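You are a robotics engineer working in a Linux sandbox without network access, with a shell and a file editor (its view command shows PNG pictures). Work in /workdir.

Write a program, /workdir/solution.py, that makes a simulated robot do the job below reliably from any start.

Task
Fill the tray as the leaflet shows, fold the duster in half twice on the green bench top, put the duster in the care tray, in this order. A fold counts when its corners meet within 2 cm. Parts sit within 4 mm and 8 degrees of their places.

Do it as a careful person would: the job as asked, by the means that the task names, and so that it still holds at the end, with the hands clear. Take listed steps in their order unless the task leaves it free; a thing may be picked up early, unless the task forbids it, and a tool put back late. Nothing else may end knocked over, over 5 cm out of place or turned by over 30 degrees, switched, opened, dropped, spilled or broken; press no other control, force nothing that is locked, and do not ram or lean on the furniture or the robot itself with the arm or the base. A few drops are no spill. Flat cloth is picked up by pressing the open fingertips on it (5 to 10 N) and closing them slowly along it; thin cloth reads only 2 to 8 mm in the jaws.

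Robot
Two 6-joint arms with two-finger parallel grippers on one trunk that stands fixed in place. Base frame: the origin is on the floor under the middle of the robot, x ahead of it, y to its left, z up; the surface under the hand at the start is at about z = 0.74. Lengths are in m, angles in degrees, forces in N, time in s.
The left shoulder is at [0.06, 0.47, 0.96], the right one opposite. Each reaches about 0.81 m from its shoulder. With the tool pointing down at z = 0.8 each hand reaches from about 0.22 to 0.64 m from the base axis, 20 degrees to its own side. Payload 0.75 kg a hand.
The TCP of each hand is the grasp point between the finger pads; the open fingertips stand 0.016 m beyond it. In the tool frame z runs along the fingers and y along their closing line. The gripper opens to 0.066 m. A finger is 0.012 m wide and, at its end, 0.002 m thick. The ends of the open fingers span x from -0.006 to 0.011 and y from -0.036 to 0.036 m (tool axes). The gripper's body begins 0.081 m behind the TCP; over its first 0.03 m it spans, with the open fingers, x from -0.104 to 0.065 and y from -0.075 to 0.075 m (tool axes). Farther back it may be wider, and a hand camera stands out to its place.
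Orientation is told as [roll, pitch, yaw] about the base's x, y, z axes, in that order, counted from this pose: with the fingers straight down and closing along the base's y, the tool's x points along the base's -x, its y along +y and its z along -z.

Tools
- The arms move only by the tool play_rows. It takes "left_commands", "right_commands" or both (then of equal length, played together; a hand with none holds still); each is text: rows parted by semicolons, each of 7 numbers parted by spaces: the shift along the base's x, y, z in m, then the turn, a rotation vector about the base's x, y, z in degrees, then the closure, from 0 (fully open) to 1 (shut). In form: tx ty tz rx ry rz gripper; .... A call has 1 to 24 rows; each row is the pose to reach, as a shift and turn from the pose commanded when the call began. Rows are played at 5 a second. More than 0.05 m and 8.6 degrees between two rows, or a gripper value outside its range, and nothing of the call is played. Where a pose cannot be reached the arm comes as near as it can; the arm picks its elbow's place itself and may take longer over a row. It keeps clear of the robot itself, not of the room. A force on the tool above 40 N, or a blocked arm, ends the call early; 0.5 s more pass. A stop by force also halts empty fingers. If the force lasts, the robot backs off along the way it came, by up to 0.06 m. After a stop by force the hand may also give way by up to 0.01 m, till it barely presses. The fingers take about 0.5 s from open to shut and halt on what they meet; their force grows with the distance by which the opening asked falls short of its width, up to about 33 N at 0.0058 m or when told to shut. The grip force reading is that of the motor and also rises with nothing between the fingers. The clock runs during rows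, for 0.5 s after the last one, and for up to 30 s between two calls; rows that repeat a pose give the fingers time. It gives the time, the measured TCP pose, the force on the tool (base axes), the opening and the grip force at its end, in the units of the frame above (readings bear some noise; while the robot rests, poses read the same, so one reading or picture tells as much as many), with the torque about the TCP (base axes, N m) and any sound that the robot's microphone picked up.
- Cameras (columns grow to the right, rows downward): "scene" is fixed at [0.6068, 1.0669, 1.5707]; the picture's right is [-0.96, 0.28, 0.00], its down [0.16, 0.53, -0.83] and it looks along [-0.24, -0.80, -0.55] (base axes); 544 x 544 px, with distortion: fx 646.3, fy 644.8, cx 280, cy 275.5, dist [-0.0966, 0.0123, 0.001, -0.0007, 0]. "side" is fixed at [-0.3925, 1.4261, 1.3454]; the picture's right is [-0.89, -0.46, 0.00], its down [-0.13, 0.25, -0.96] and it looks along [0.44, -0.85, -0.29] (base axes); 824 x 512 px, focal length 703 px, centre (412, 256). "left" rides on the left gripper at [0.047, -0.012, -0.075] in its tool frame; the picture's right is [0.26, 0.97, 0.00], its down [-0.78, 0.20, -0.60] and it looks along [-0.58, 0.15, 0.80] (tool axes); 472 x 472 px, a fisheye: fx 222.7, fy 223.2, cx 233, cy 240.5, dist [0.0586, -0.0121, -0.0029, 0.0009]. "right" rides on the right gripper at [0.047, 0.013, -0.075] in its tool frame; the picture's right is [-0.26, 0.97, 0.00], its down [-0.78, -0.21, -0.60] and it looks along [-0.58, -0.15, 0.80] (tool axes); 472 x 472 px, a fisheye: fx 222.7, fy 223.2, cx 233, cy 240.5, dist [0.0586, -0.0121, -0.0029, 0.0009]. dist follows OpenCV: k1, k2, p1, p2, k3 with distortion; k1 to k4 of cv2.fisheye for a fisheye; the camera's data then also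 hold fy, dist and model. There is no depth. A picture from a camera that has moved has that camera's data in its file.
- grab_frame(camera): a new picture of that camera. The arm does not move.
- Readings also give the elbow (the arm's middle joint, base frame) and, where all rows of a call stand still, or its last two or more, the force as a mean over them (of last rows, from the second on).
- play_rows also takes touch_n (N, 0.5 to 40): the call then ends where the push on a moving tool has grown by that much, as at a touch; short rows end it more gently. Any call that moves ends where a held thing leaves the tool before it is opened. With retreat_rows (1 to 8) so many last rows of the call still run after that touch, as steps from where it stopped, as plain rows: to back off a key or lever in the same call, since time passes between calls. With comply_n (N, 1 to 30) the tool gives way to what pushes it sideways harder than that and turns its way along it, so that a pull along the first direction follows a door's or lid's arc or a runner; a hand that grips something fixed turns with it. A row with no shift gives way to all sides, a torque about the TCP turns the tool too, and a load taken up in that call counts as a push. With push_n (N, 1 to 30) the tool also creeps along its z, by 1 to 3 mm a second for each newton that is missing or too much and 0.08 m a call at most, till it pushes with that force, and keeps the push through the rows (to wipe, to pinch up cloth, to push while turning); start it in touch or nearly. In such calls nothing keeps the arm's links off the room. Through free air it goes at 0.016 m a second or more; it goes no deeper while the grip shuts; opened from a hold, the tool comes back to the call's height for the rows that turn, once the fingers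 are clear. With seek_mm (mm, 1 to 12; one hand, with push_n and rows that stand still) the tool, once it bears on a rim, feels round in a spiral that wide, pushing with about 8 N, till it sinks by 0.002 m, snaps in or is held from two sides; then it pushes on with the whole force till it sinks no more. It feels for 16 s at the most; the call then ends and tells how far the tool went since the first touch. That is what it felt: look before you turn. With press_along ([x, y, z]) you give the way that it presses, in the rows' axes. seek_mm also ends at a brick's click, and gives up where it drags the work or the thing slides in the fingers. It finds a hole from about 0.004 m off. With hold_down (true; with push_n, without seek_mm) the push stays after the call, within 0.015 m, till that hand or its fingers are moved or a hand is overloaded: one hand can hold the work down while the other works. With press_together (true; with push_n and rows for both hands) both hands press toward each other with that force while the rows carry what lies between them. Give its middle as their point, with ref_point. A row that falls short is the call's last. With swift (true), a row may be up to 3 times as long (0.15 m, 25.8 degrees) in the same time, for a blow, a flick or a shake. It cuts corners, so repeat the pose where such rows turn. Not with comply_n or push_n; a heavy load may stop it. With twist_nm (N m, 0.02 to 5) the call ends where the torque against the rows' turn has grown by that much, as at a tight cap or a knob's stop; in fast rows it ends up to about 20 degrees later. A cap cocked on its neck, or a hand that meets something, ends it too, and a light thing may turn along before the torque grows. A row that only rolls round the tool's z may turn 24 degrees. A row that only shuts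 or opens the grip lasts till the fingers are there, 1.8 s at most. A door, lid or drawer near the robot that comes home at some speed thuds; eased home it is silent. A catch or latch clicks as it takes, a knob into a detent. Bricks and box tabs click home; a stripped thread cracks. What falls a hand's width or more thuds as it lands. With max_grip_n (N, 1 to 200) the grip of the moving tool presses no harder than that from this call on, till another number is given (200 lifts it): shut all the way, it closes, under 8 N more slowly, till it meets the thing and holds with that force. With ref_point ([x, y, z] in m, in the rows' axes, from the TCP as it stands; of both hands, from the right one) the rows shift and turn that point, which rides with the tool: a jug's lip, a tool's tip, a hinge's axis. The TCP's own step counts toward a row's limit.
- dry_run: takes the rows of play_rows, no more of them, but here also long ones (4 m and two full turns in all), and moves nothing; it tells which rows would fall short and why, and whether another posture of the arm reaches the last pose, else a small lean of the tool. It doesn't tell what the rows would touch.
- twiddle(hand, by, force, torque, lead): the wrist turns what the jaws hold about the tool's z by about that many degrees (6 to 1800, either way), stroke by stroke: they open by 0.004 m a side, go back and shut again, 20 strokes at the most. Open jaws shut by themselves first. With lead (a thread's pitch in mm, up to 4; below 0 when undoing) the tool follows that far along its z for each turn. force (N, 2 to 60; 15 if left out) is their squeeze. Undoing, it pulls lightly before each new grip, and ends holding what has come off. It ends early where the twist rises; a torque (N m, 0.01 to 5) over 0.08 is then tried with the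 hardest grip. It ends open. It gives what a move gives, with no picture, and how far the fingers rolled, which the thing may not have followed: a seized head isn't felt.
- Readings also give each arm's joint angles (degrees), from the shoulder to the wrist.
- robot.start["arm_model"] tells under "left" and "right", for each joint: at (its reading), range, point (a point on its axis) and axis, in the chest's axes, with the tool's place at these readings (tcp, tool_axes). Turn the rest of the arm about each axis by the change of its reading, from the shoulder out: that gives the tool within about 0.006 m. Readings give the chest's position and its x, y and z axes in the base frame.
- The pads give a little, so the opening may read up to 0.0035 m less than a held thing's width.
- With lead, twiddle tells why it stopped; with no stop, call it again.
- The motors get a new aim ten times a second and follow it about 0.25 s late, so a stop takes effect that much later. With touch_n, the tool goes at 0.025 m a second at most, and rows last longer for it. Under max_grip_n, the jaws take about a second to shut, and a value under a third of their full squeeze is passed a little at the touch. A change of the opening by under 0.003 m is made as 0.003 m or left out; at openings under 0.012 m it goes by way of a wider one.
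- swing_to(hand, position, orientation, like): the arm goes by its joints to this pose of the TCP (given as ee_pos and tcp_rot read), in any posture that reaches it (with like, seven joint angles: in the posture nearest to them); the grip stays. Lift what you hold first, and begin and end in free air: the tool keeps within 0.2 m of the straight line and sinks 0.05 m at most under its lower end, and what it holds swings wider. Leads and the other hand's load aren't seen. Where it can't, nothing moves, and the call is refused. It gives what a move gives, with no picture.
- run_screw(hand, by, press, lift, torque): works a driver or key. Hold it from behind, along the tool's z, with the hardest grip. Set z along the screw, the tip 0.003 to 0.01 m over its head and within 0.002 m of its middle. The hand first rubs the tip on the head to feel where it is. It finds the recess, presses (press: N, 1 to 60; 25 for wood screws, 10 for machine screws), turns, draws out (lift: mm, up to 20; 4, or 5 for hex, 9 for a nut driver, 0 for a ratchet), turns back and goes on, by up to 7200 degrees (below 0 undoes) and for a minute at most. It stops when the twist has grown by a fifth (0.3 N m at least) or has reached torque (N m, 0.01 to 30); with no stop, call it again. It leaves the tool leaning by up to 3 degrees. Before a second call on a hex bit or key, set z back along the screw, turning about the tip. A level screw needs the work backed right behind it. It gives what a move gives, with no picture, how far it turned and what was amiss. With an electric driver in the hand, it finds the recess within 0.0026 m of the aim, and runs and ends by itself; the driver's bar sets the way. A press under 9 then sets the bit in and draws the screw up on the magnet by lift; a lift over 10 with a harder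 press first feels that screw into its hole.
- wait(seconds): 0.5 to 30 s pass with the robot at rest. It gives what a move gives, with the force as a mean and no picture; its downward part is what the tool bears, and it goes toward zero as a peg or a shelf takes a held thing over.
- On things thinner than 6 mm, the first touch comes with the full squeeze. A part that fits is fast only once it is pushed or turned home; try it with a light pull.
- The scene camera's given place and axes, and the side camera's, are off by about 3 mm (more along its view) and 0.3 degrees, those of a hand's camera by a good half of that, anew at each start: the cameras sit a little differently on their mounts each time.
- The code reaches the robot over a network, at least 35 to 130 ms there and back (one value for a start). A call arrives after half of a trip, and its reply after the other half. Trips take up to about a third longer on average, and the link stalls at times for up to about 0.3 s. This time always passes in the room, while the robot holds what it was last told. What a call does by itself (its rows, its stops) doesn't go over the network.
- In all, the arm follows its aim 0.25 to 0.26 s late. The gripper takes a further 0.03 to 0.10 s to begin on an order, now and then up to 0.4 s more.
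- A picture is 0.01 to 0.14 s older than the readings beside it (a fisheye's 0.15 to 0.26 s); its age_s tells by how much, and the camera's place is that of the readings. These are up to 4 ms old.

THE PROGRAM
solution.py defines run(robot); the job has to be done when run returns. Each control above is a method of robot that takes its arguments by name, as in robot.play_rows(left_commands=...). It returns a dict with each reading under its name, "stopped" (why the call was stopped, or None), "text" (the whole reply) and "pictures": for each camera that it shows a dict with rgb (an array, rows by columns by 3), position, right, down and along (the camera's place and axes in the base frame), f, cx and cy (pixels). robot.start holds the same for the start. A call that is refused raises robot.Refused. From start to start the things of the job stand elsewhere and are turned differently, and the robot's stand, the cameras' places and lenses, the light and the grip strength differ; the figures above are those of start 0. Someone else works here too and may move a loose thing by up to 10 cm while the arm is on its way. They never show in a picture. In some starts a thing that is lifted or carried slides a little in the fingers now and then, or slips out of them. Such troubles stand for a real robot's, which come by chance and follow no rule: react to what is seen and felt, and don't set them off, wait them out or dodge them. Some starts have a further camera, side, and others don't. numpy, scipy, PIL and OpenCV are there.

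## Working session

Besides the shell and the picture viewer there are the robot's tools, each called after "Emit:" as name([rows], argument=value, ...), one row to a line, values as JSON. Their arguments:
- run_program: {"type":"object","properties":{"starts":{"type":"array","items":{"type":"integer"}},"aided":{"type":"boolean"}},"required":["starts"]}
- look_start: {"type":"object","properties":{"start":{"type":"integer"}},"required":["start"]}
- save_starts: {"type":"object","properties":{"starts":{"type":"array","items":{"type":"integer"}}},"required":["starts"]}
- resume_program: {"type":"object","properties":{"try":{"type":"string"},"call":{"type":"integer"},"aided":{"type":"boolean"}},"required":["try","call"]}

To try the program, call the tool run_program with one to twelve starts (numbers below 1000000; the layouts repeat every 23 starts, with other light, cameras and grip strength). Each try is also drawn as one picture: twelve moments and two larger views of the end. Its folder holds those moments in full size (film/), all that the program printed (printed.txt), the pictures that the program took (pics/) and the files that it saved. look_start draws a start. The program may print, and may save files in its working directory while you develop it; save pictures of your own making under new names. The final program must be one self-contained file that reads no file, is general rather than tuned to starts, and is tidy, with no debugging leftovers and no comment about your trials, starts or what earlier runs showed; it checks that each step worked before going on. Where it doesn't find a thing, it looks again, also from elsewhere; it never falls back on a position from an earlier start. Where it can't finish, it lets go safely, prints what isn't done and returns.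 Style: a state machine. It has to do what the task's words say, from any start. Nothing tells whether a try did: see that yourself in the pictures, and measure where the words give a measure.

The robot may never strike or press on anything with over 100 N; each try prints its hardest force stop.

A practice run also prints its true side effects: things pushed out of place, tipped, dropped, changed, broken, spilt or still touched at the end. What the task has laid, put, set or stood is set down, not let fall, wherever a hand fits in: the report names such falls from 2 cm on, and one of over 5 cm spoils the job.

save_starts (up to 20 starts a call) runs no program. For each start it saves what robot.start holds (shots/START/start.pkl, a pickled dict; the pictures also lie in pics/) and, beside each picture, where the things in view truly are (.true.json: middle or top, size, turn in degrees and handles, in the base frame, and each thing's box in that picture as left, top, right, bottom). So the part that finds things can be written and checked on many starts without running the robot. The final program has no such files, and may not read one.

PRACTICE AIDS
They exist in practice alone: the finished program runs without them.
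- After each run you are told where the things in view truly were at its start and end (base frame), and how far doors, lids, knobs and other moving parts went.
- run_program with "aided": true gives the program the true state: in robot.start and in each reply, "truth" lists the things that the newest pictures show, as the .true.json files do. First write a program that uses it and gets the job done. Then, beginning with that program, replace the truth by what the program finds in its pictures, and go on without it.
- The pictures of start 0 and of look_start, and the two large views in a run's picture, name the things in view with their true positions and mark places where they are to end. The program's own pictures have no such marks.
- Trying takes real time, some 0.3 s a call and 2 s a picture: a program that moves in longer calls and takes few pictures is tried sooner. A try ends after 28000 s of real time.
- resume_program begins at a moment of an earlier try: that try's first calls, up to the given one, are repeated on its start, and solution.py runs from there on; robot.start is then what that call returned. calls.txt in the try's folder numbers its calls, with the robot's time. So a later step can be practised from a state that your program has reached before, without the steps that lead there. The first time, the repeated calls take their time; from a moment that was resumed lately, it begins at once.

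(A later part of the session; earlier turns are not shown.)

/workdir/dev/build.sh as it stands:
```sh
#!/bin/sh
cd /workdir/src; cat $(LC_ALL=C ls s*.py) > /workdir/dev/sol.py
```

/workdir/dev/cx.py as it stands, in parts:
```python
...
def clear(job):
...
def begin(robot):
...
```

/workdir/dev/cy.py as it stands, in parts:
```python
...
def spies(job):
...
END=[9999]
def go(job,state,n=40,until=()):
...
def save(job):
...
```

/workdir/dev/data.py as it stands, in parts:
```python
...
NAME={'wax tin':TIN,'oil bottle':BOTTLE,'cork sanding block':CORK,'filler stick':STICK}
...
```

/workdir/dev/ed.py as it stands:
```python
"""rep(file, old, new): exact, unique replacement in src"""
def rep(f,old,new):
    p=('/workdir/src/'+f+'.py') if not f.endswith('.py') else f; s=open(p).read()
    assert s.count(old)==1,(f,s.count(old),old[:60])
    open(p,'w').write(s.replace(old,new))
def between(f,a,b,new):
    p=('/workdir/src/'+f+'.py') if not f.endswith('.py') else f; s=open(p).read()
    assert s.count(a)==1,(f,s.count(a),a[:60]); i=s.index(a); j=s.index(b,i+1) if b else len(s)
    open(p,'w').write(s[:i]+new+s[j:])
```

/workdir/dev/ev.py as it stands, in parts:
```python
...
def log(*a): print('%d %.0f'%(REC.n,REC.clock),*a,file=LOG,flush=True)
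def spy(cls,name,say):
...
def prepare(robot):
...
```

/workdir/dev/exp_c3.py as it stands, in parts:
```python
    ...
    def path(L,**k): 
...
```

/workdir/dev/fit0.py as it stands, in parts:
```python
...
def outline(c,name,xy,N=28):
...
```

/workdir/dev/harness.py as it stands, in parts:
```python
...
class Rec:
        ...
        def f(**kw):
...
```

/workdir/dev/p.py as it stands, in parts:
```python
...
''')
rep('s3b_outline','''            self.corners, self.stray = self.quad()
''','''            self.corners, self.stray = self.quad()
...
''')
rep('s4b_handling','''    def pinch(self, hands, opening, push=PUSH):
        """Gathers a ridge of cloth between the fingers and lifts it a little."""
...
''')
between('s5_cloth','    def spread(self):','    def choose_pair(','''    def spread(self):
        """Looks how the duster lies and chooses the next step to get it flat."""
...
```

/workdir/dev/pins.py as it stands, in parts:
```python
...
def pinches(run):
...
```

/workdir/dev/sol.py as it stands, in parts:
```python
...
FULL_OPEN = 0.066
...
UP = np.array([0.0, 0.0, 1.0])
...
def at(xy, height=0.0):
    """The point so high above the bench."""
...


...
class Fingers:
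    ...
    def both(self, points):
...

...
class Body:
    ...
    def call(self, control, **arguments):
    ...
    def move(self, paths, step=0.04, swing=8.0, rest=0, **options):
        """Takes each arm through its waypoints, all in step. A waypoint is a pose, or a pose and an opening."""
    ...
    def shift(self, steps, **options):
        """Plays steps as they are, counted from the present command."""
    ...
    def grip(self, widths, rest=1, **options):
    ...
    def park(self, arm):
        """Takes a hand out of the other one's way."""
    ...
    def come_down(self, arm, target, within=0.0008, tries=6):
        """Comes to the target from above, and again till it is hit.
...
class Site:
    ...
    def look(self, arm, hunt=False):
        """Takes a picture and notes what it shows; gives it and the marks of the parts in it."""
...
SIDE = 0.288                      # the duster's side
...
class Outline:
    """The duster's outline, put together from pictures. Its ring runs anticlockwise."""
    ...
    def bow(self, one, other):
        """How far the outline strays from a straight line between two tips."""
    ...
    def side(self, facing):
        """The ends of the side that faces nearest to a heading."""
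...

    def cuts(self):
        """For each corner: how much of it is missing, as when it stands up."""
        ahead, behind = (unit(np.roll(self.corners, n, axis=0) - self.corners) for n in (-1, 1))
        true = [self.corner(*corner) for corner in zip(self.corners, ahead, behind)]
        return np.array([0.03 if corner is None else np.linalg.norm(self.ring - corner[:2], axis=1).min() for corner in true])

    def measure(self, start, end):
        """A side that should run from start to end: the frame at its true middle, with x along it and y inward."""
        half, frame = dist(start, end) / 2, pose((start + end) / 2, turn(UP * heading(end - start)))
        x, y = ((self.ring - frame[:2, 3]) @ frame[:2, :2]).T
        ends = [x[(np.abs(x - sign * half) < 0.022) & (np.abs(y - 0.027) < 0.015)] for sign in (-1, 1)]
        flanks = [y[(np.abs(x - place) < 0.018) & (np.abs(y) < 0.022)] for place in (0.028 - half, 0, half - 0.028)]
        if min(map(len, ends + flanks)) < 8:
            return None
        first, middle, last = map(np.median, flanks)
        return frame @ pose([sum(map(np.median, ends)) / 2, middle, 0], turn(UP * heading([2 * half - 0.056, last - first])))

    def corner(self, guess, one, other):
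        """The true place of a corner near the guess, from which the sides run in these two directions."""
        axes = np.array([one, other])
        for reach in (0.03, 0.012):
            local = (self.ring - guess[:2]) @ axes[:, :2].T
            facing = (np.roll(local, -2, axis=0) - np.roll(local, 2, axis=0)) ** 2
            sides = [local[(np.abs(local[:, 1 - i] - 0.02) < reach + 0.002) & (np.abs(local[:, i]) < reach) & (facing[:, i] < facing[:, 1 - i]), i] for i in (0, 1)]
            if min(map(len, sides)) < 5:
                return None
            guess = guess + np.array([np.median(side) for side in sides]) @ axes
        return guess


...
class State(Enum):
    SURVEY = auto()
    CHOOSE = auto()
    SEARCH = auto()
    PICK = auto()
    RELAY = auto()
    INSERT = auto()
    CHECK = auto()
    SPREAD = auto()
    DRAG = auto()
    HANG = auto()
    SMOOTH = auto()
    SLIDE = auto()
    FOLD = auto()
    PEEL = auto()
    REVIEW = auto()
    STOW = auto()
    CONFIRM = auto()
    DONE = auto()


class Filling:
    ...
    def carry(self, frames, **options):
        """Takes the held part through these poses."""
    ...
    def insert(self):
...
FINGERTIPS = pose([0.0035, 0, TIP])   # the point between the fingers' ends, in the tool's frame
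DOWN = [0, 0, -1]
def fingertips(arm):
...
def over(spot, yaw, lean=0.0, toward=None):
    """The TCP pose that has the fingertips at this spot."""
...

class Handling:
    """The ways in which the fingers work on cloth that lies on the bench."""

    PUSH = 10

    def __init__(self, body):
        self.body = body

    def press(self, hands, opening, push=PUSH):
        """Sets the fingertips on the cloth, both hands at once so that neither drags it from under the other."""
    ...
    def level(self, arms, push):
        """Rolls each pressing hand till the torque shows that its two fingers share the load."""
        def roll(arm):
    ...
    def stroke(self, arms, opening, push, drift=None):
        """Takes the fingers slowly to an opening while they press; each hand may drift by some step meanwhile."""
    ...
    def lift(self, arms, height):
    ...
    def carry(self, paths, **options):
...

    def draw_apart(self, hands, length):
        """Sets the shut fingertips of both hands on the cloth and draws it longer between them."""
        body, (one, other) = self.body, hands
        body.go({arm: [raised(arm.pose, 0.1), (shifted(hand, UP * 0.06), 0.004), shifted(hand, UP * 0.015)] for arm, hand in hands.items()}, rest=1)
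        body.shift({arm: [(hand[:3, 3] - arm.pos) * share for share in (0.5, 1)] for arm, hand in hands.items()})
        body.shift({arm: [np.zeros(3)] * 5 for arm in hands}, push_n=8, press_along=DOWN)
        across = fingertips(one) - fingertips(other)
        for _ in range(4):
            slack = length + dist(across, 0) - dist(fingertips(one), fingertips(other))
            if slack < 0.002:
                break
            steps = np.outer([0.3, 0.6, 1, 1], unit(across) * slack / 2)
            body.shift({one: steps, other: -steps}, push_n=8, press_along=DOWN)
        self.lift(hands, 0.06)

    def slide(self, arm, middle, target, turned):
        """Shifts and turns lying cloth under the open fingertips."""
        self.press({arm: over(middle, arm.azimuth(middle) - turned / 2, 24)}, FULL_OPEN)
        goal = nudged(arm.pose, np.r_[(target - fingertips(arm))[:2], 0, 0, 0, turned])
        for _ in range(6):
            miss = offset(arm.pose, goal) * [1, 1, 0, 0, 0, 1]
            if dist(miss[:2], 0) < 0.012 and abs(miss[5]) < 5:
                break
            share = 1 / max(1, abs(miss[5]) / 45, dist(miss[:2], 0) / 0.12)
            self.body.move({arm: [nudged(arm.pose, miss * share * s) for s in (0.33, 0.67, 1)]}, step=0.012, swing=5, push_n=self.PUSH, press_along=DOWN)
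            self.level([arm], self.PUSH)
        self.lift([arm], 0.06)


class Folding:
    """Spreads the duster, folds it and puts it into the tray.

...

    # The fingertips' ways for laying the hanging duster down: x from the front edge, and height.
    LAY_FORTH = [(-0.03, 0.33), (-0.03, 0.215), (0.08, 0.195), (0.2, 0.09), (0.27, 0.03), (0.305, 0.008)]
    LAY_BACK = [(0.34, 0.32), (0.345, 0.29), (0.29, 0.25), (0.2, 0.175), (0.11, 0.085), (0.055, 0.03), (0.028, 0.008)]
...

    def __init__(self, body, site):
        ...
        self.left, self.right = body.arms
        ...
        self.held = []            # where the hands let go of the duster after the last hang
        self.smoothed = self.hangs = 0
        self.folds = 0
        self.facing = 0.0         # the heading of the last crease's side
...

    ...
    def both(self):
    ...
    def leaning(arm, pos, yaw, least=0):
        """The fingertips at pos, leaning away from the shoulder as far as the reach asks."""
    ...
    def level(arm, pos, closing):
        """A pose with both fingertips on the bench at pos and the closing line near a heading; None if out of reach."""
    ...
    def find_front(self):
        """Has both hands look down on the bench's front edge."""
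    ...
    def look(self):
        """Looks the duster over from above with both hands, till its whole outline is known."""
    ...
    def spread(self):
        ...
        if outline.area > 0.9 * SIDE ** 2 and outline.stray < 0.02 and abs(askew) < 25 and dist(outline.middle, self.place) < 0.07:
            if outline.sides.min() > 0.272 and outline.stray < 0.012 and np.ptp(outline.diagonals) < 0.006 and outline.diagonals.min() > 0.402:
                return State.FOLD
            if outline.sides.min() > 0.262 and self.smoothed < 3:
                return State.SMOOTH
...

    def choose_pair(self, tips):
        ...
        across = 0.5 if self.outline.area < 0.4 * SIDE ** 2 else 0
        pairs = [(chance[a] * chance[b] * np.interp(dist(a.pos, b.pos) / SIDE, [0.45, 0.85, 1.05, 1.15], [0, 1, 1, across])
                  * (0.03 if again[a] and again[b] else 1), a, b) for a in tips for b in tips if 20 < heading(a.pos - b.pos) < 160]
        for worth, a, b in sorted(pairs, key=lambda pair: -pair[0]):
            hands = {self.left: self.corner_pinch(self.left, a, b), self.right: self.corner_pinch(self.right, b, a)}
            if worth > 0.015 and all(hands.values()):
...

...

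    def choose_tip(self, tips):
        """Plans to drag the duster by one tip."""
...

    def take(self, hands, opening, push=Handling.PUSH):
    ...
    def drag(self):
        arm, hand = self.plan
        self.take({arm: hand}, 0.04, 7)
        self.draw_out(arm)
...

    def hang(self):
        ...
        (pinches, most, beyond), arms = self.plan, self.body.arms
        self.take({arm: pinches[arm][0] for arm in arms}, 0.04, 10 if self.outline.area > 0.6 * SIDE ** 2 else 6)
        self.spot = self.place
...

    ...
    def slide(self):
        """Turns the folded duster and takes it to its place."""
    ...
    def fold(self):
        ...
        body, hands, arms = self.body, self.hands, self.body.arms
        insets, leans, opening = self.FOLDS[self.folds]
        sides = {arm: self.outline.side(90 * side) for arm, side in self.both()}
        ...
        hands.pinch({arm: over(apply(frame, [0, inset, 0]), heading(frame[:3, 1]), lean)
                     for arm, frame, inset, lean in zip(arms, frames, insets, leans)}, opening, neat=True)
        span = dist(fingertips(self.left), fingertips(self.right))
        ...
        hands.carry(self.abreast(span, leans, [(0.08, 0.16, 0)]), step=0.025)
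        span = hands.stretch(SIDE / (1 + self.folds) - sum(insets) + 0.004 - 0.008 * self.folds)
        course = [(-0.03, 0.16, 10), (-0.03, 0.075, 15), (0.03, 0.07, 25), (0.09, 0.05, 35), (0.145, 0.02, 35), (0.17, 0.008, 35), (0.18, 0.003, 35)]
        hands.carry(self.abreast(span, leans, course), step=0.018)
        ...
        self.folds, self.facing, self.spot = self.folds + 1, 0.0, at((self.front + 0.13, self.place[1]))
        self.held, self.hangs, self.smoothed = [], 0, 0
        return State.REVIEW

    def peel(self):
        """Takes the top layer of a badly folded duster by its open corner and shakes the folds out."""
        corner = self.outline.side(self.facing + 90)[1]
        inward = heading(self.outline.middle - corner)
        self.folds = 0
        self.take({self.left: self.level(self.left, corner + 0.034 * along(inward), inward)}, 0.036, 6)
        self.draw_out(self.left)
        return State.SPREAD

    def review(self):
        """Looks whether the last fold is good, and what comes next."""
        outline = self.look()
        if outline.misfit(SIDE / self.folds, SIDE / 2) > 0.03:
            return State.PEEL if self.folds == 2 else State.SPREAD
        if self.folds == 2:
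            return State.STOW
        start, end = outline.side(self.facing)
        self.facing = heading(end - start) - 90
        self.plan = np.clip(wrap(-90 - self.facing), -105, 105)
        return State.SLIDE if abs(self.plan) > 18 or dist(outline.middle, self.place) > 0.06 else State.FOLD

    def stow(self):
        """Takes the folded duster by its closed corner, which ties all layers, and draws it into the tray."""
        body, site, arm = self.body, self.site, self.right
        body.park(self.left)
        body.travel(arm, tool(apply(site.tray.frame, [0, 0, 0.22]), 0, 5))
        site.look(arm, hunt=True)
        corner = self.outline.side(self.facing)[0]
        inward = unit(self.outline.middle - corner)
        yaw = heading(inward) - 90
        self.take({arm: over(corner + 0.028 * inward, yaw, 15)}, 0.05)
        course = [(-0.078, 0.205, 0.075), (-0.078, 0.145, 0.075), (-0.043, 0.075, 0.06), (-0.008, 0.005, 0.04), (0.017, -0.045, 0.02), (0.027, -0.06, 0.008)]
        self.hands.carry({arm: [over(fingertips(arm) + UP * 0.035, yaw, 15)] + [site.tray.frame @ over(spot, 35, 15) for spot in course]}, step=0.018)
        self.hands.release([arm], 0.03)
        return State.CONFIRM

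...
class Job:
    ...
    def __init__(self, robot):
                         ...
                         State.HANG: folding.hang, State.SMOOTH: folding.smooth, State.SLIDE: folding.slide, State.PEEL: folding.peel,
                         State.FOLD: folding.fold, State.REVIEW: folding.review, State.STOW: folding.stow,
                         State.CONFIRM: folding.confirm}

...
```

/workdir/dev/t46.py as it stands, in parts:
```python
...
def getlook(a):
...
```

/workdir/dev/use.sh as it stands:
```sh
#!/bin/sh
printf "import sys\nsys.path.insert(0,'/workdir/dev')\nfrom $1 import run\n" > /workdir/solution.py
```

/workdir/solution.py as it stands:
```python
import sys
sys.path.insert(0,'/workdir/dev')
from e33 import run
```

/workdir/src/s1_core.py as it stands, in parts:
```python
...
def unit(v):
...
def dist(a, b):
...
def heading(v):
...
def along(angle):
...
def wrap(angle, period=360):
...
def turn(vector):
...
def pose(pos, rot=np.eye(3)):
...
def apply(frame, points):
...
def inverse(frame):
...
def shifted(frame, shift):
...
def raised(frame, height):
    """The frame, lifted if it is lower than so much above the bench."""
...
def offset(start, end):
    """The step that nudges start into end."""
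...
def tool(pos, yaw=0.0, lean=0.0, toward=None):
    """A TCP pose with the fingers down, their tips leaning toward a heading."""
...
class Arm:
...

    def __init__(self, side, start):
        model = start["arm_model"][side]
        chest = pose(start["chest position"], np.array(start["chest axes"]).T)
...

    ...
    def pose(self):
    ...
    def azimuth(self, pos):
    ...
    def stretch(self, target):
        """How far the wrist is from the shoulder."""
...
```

```bash
cd /workdir/dev; cat > p80.py <<'E'
from ed import *
# --- handling
rep('s4b_handling','''class Handling:
    """The ways''','''def clash(one, other):
    """Whether the grippers' bodies would touch in these two poses."""
    low, high = np.array([-0.104, -0.075, -0.14]), np.array([0.065, 0.075, -0.081])
    box = np.stack(np.meshgrid(*np.linspace(low, high, 6).T), axis=-1).reshape(-1, 3)
    points = apply(inverse(one) @ other, box)
    return bool(((points > low - 0.01) & (points < high + 0.01)).all(axis=1).any())


class Handling:
    """The ways''')
between('s4b_handling','    def draw_apart(','    def slide(','''    def set_on(self, hands):
        """Sets the shut fingertips on the cloth."""
        body = self.body
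        body.go({arm: [raised(arm.pose, 0.1), (shifted(hand, UP * 0.06), 0.004), shifted(hand, UP * 0.015)] for arm, hand in hands.items()}, rest=1)
        if len(hands) == 1:
            body.come_down(*next((arm, shifted(hand, UP * 0.012)) for arm, hand in hands.items()), within=0.0015, tries=3)
        body.shift({arm: [(hand[:3, 3] - arm.pos) * share for share in (0.5, 1)] for arm, hand in hands.items()})
        body.shift({arm: [np.zeros(3)] * 5 for arm in hands}, push_n=8, press_along=DOWN)

    def draw_apart(self, hands, length):
        """Draws the cloth longer between the fingertips of both hands."""
        one, other = hands
        self.set_on(hands)
        across = fingertips(one) - fingertips(other)
        for _ in range(4):
            slack = length + dist(across, 0) - dist(fingertips(one), fingertips(other))
            if slack < 0.002:
                break
            steps = np.outer([0.3, 0.6, 1, 1], unit(across) * slack / 2)
            self.body.shift({one: steps, other: -steps}, push_n=8, press_along=DOWN)
        self.lift(hands, 0.06)

    def nudge(self, arm, hand, step):
        """Shifts the cloth under one hand's fingertips by a small step."""
        self.set_on({arm: hand})
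        goal = fingertips(arm) + step
        for _ in range(4):
            miss = (goal - fingertips(arm)) * [1, 1, 0]
            if dist(miss, 0) < 0.003:
                break
            self.body.shift({arm: np.outer([0.3, 0.6, 1, 1], miss)}, push_n=8, press_along=DOWN)
        self.lift([arm], 0.06)

''')
# --- outline
between('s3b_outline','    def cuts(','    def measure(','''    def stack(self, facing):
        """For the twice folded duster, whose last crease faces a heading: the outermost of the four corners,
        the step from there to where it belongs, and the breadth of the open end."""
        start, end = self.side(facing + 90)
        frame = pose(end, turn(UP * heading(start - end)))
        x, y = (local := (self.ring - frame[:2, 3]) @ frame[:2, :2]).T
        near = local[(x < 0.05) & (y > -0.06)]
        inner, outer = (near[(near @ along(way)[:2]).argmax()] for way in (110, 160))
        length = np.median(x[(x > 0.1) & (np.abs(y + 0.035) < 0.015)]) - outer[0]
        step = inner - outer if dist(inner, outer) > 0.011 else max(0.0, length - 0.147) * np.array([1, 0.3])
        return apply(frame, np.r_[outer, 0]), frame[:3, :2] @ step, -y[x < outer[0] + 0.06].min()

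''')
between('s3b_outline','\n    def corner(self, guess','','')
rep('s4_parts','    REVIEW = auto()\n','    REVIEW = auto()\n    TIDY = auto()\n')
rep('s9_main','State.REVIEW: folding.review,','State.REVIEW: folding.review, State.TIDY: folding.tidy,')
# --- folding
between('s5_cloth','    LAY_FORTH =','\n    def __init__','''    LAY_FORTH = [(-0.03, 0.33), (-0.03, 0.17), (0.07, 0.16), (0.18, 0.08), (0.245, 0.025), (0.275, 0.008)]
    LAY_BACK = [(0.34, 0.32), (0.345, 0.265), (0.24, 0.195), (0.16, 0.12), (0.09, 0.04), (0.06, 0.008)]
    FOLDS = [((0.014, 0.014), (15, 15), 10), ((0.014, 0.016), (22, 36), 10)]   # each hand's inset and lean; the push
''')
rep('s5_cloth','        self.smoothed = self.hangs = 0\n','        self.smoothed = self.hangs = self.reviews = 0\n')
rep('s5_cloth','outline.sides.min() > 0.272 and','outline.sides.min() > 0.281 and')
rep('s5_cloth','if outline.sides.min() > 0.262 and self.smoothed < 3:','if outline.sides.min() > (0.255, 0.274, 0.278, 1)[self.smoothed]:')
between('s5_cloth','            hands = {self.left: self.corner_pinch(self.left, a, b)','    def choose_tip','''            pinches = {self.left: self.corner_pinch(self.left, a, b), self.right: self.corner_pinch(self.right, b, a)}
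            if worth > 0.015 and all(pinches.values()) and not clash(*(hand for hand, _ in pinches.values())):
                whole = self.outline.area > 0.6 * SIDE ** 2 or (self.outline.bow(a, b) < 0.015 and 0.9 < dist(a.pos, b.pos) / SIDE < 1.05)
                beyond = np.cross(self.outline.middle - b.pos, unit(a.pos - b.pos))[2] > 0.04
                self.plan = pinches, SIDE - 0.02 if whole else 0.32, beyond
                return State.HANG
        return None

    def corner_pinch(self, arm, tip, other):
        """The pose for a pinch at a tip, and the turn that leaves it untwisted on the way to the other; None if out of reach.

        At a true corner the ridge is to run toward the other hand: the duster then hangs flat, and flaps fall open."""
        half = np.sign(wrap(tip.inward - heading(other.pos - tip.pos))) * min(tip.angles[1] / 2, 45)
        edge, flank = tip.inward - half, tip.inward + half
        spot = tip.pos + (0.029 * along(flank) + 0.012 * along(edge) if abs(half) > 32 else 0.028 * along(tip.inward))
        hand = self.level(arm, spot, flank if abs(half) > 32 else tip.inward)
        return None if hand is None or spot[0] < self.front + 0.012 else (hand, wrap(-90 * np.sign(arm.shoulder[1]) - edge))

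''')
rep('s5_cloth','[0.45, 0.85, 1.05, 1.15]','[0.55, 0.85, 1.05, 1.15]')
rep('s5_cloth','self.take({arm: hand}, 0.04, 7)','self.take({arm: hand}, 0.04, 8)')
between('s5_cloth','        self.take({arm: pinches[arm][0] for arm in arms}','    def slide(','''        self.take({arm: pinches[arm][0] for arm in arms}, 0.042, 10 if self.outline.area > 0.6 * SIDE ** 2 else 8)
        self.spot = self.place
        across = fingertips(self.left) - fingertips(self.right)
        start, span, turned = fingertips(self.right) + across / 2, dist(across[:2], 0), wrap(90 - heading(across))
        first = {arm: arm.azimuth(arm.pos) + wrap(heading(arm.pose[:3, 1]) - 90 - arm.azimuth(arm.pos)) for arm in arms}
        last = {arm: side * np.clip(side * (first[arm] + pinches[arm][1]), -92, 15) for arm, side in self.both()}

        def paths(course):
            for lean in (0, 12, 24, 36):
                ways = {arm: [self.leaning(arm, middle + side * span / 2 * along(90 - turned * (1 - share)), first[arm] + share * (last[arm] - first[arm]), lean)
                              for middle, share in course] for arm, side in self.both()}
                if not any(map(clash, *ways.values())):
                    break
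            return ways

        span = min(span, most)
        top = at((self.front + (0.2 if beyond else 0.08), self.spot[1]), 0.33)
        self.hands.carry(paths([(start + UP * 0.12, 0)] + [(at(start, 0.26) * (1 - s) + top * s, s) for s in (0.25, 0.5, 0.75, 1)]), step=0.03)
        span = self.hands.stretch(most)
        self.spot = self.spot + [0, max(0, span - 0.26) / 2, 0]
        lay = paths([(at((self.front + x, self.spot[1]), height), 1) for x, height in (self.LAY_BACK if beyond else self.LAY_FORTH)])
        flat = {arm: self.level(arm, apply(lay[arm][-1], FINGERTIPS[:3, 3]), last[arm] + 90) for arm in arms}
        flat = {arm: lay[arm][-1] if hand is None or dist(offset(hand, lay[arm][-1])[3:], 0) > 45 else hand for arm, hand in flat.items()}
        self.hands.carry(lay if clash(*flat.values()) else {arm: lay[arm][:-1] + [flat[arm]] for arm in arms}, step=0.025)
        self.held = [fingertips(arm) for arm in arms]
        self.hands.level(arms, 6)
        outward = {arm: np.array([-1 if beyond else 1, side, 0]) for arm, side in self.both()}
        closing = {arm: unit(arm.pose[:3, 1] * [1, 1, 0]) for arm in arms}
        self.hands.stroke(arms, 0.05, 6, {arm: 0.022 * closing[arm] * np.sign(closing[arm] @ outward[arm]) for arm in arms})
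        self.hands.lift(arms, 0.06)
        return State.SPREAD

    def smooth(self):
        """Draws out a short side or the shorter diagonal, since only a true square folds with its corners together."""
        outline, self.smoothed = self.outline, self.smoothed + 1
        ends = outline.points[outline.diagonals.argmin()::2]
        lack = min(0.413, outline.diagonals.max() + 0.004 * (np.ptp(outline.diagonals) < 0.006)) - outline.diagonals.min()
        if 0.29 - outline.sides.min() > max(lack, 0.008):
            ends, lack = np.roll(outline.points, -outline.sides.argmin(), axis=0)[:2], 0.29 - outline.sides.min()
        spots = [end + 0.03 * unit(outline.middle - end) for end in ends]
        spots = min(spots, spots[::-1], key=lambda pair: max(dist(arm.shoulder, spot) for arm, spot in zip(self.body.arms, pair)))
        options = [{arm: self.leaning(arm, spot, arm.azimuth(spot), lean) for arm, spot in zip(self.body.arms, spots)} for lean in (10, 25, 40)]
        self.hands.draw_apart(next((hands for hands in options if not clash(*hands.values())), options[-1]), min(lack, 0.03))
        return State.SPREAD

''')
rep('s5_cloth','insets, leans, opening = self.FOLDS[self.folds]','insets, leans, push = self.FOLDS[self.folds]')
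rep('s5_cloth','in zip(arms, frames, insets, leans)}, opening, neat=True)','in zip(arms, frames, insets, leans)}, FULL_OPEN, push, neat=True)')
rep('s5_cloth','        span = hands.stretch(SIDE / (1 + self.folds) - sum(insets) + 0.004 - 0.008 * self.folds)\n','        span = hands.stretch(span if self.folds else SIDE - sum(insets) + 0.004)\n')
rep('s5_cloth','self.held, self.hangs, self.smoothed = [], 0, 0','self.held, self.hangs, self.smoothed, self.reviews = [], 0, 0, 0')
rep('s5_cloth','''        corner = self.outline.side(self.facing + 90)[1]
        inward = heading(self.outline.middle - corner)
        self.folds = 0
        self.take({self.left: self.level(self.left, corner + 0.034 * along(inward), inward)}, 0.036, 6)
''','''        start, end = self.outline.side(self.facing + 180)
        corner = start if self.folds == 2 else max(start, end, key=lambda point: point[1])
        inward = heading(self.outline.middle - corner)
        self.folds, hand = 0, self.level(self.left, corner + 0.03 * along(inward), inward)
        if hand is None:
            return State.SPREAD
        self.take({self.left: hand}, 0.036, 7)
''')
between('s5_cloth','    def review(','    def stow(','''    def review(self):
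        """Looks whether the last fold is good, and what comes next."""
        outline, self.reviews = self.look(), self.reviews + 1
        misfit = outline.misfit(SIDE / self.folds, SIDE / 2)
        if misfit > 0.06:
            return State.SPREAD
        if self.reviews > 5 or (self.folds == 1 and misfit > (0.0135 if self.reviews == 1 else 0.022)):
            return State.PEEL
        if self.folds == 2:
            corner, step, breadth = outline.stack(self.facing)
            self.plan = corner, step
            return State.PEEL if breadth > 0.16 or dist(step, 0) > 0.04 else State.TIDY if dist(step, 0) > 0.009 else State.STOW
        start, end = outline.side(self.facing)
        self.facing = heading(end - start) - 90
        self.plan = np.clip(wrap(-90 - self.facing), -105, 105)
        return State.SLIDE if abs(self.plan) > 18 or dist(outline.middle, self.place) > 0.06 else State.FOLD

    def tidy(self):
        """Pushes a corner that stands out of the folded duster back to the others."""
        corner, step = self.plan
        self.body.park(self.right)
        spot = corner + 0.003 * along(self.facing) + 0.007 * along(self.facing - 90)
        self.hands.nudge(self.left, over(spot, self.facing - 90, 10), step)
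        return State.REVIEW

''')
E
python p80.py && ./build.sh; cat > e34.py <<'E'
from cy import *
def run(robot):
    job=prepare(robot); spies(job); job.handlers[State.SURVEY](); clear(job); f=job.folding; b=job.body; f.find_front(); save(job); log('front',f.edges); END[0]=900
    rnd=np.random.default_rng(int(abs(robot.start['left_ee_pos'][0])*1e5))
    f0=Folding.fold
    def fold(s):
        if s.folds:
            Folding.FOLDS[1]=((0.014,0.016),(22,36),[10,18][rnd.integers(2)]); log('   variant',Folding.FOLDS[1])
        return f0(s)
    fold.__name__='fold'; Folding.fold=fold
    def pic(s,r,*a,**k):
        if f.folds: b.call('grab_frame',camera='left'); log('   pic')
    spy(Handling,'stretch',pic); spy(Handling,'pinch',pic)
    spy(Outline,'stack',lambda s,r,fa:'corner %s step %s breadth %.0f'%((r[0][:2]*1e3).round(),(r[1][:2]*1e3).round(),r[2]*1e3))
    state=State.SPREAD
    while ev.REC.clock<END[0]:
        state=go(job,state,60,[State.STOW])
        if state is State.STOW: log('ACCEPT'); state=State.PEEL
E
python - <<'E'
from ed import *
between('cx.py','def clear(job):','def begin(','''def clear(job):
    b=job.body
    for rnd in range(3):
        job.body.call('grab_frame',camera='scene')
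        T=[t for t in (ev.REC.start['truth'] if rnd==0 else [])+ev.REC.truth if t['name'] in NAME and abs(t['centre'][1])<0.45+0.2*(rnd==0) and t['centre'][2]>0.73]; P=[]
        for t in T[::-1]:
            if all(dist(t['centre'],u['centre'])>0.01 for u in P): P.append(t)
        for k,t in enumerate(sorted(P,key=lambda t:-t['foot_top_z'][1])):
            p=at(t['centre'],NAME[t['name']].grip-0.005 if t['foot_top_z'][1]-t['foot_top_z'][0]>0.9*NAME[t['name']].height else 0.017); arm=b.left if p[1]>-0.03 else b.right; b.park(b.other(arm)); s=np.sign(arm.shoulder[1])
            h=job.folding.leaning(arm,p,arm.azimuth(p)+45*rnd*(-1)**rnd*0.7)
            b.move({arm:[raised(arm.pose,0.14),(raised(h,0.13),FULL_OPEN),h]},step=0.049,rest=1); b.grip({arm:0})
            b.move({arm:[raised(h,0.15),tool([0.3+0.05*k,0.75*s,0.88]),tool([0.3+0.05*k,0.75*s,0.8])]},step=0.049); b.grip({arm:FULL_OPEN},rest=0)
    job.site.parts=[]
''')
E
cat > t48.py <<'E'
from t46 import *
for a in sys.argv[1:]:
    pics,c=getlook(a); o=Outline(pics); r=o.stack(0); G=np.linalg.norm(c[:,None]-c,axis=2).max()
    print(a,'G %.0f'%(G*1e3),(r[0][:2]*1e3).round(),'step',(r[1][:2]*1e3).round(),'breadth %.0f'%(r[2]*1e3),'true',*[((v-r[0])[:2]*1e3).round() for v in c])
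E
python t48.py 079s1:300 079s6:261 079s7:244 079s12:236 079s16:300 079s18:295 079s21:231 068s7:262 068s12:241 068s13:180 068s14:220 068s15:315 068s17:306 068s18:253 068s19:214; grep -n "true.json\|foot_top" data.py | head -3
```

```text
079s1:300 G 29 [332.  61.] step [17.  9.] breadth 148 true [9. 8.] [ -4. -14.] [-5.  2.] [14.  8.]
079s6:261 G 15 [278.  64.] step [11.  4.] breadth 152 true [9. 9.] [10.  8.] [-2.  6.] [12. 11.]
079s7:244 G 5 [299. 114.] step [1. 0.] breadth 152 true [-4.  3.] [-5.  0.] [-2. -1.] [-3.  2.]
079s12:236 G 18 [283.  64.] step [4. 1.] breadth 149 true [ 6. -5.] [ 2. -2.] [ 5. -2.] [  8. -17.]
079s16:300 G 28 [328.  55.] step [13. 14.] breadth 162 true [ 5. 11.] [-6.  2.] [10. -1.] [  7. -17.]
079s18:295 G 29 [280. 105.] step [21. 13.] breadth 151 true [19. 15.] [13. 12.] [-5.  3.] [18. 14.]
079s21:231 G 20 [283.  69.] step [2. 0.] breadth 157 true [8. 4.] [  8. -15.] [10.  5.] [5. 1.]
068s7:262 G 28 [298. 101.] step [12. 18.] breadth 148 true [-7.  0.] [21. -4.] [ 3. 17.] [ 5. 16.]
068s12:241 G 30 [286.  56.] step [20. 27.] breadth 157 true [18. 23.] [19. 16.] [ 1. -2.] [20. 17.]
068s13:180 G 11 [298.  72.] step [7. 2.] breadth 155 true [1. 1.] [-1.  1.] [-1.  7.] [ 4. -3.]
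068s14:220 G 24 [284.  50.] step [17. 22.] breadth 156 true [-2.  0.] [15. 11.] [11. 20.] [-3.  3.]
068s15:315 G 15 [285.  68.] step [9. 3.] breadth 148 true [ 3. -0.] [ 9. -1.] [  9. -12.] [ 14. -10.]
068s17:306 G 34 [278.  39.] step [24. 31.] breadth 156 true [-2.  2.] [18. 15.] [21. 23.] [18. 30.]
068s18:253 G 35 [290.  75.] step [26. 24.] breadth 140 true [-5.  2.] [13.  4.] [12. 19.] [21. 24.]
068s19:214 G 5 [301.  70.] step [0. 0.] breadth 152 true [3. 4.] [2. 3.] [3. 5.] [3. 0.]
42:        p=Picture(st['pictures'][h],a); p.i=n; p.truth=json.load(open(f'/workdir/shots/{n}/pics/000_{h}.true.json'))['things']; yield p
```

```bash
cd /workdir/dev; python - <<'E'
from ed import *
rep('s5_cloth','self.facing - 90, 10), step)','self.facing - 90, 10), 0.9 * step)')
E
./build.sh; ./use.sh e34; cat ../solution.py; python -c "
import sys; sys.path.insert(0,'.'); import e34"; python -m pyflakes sol.py 2>/dev/null | head
```

```text
import sys
sys.path.insert(0,'/workdir/dev')
from e34 import run
```

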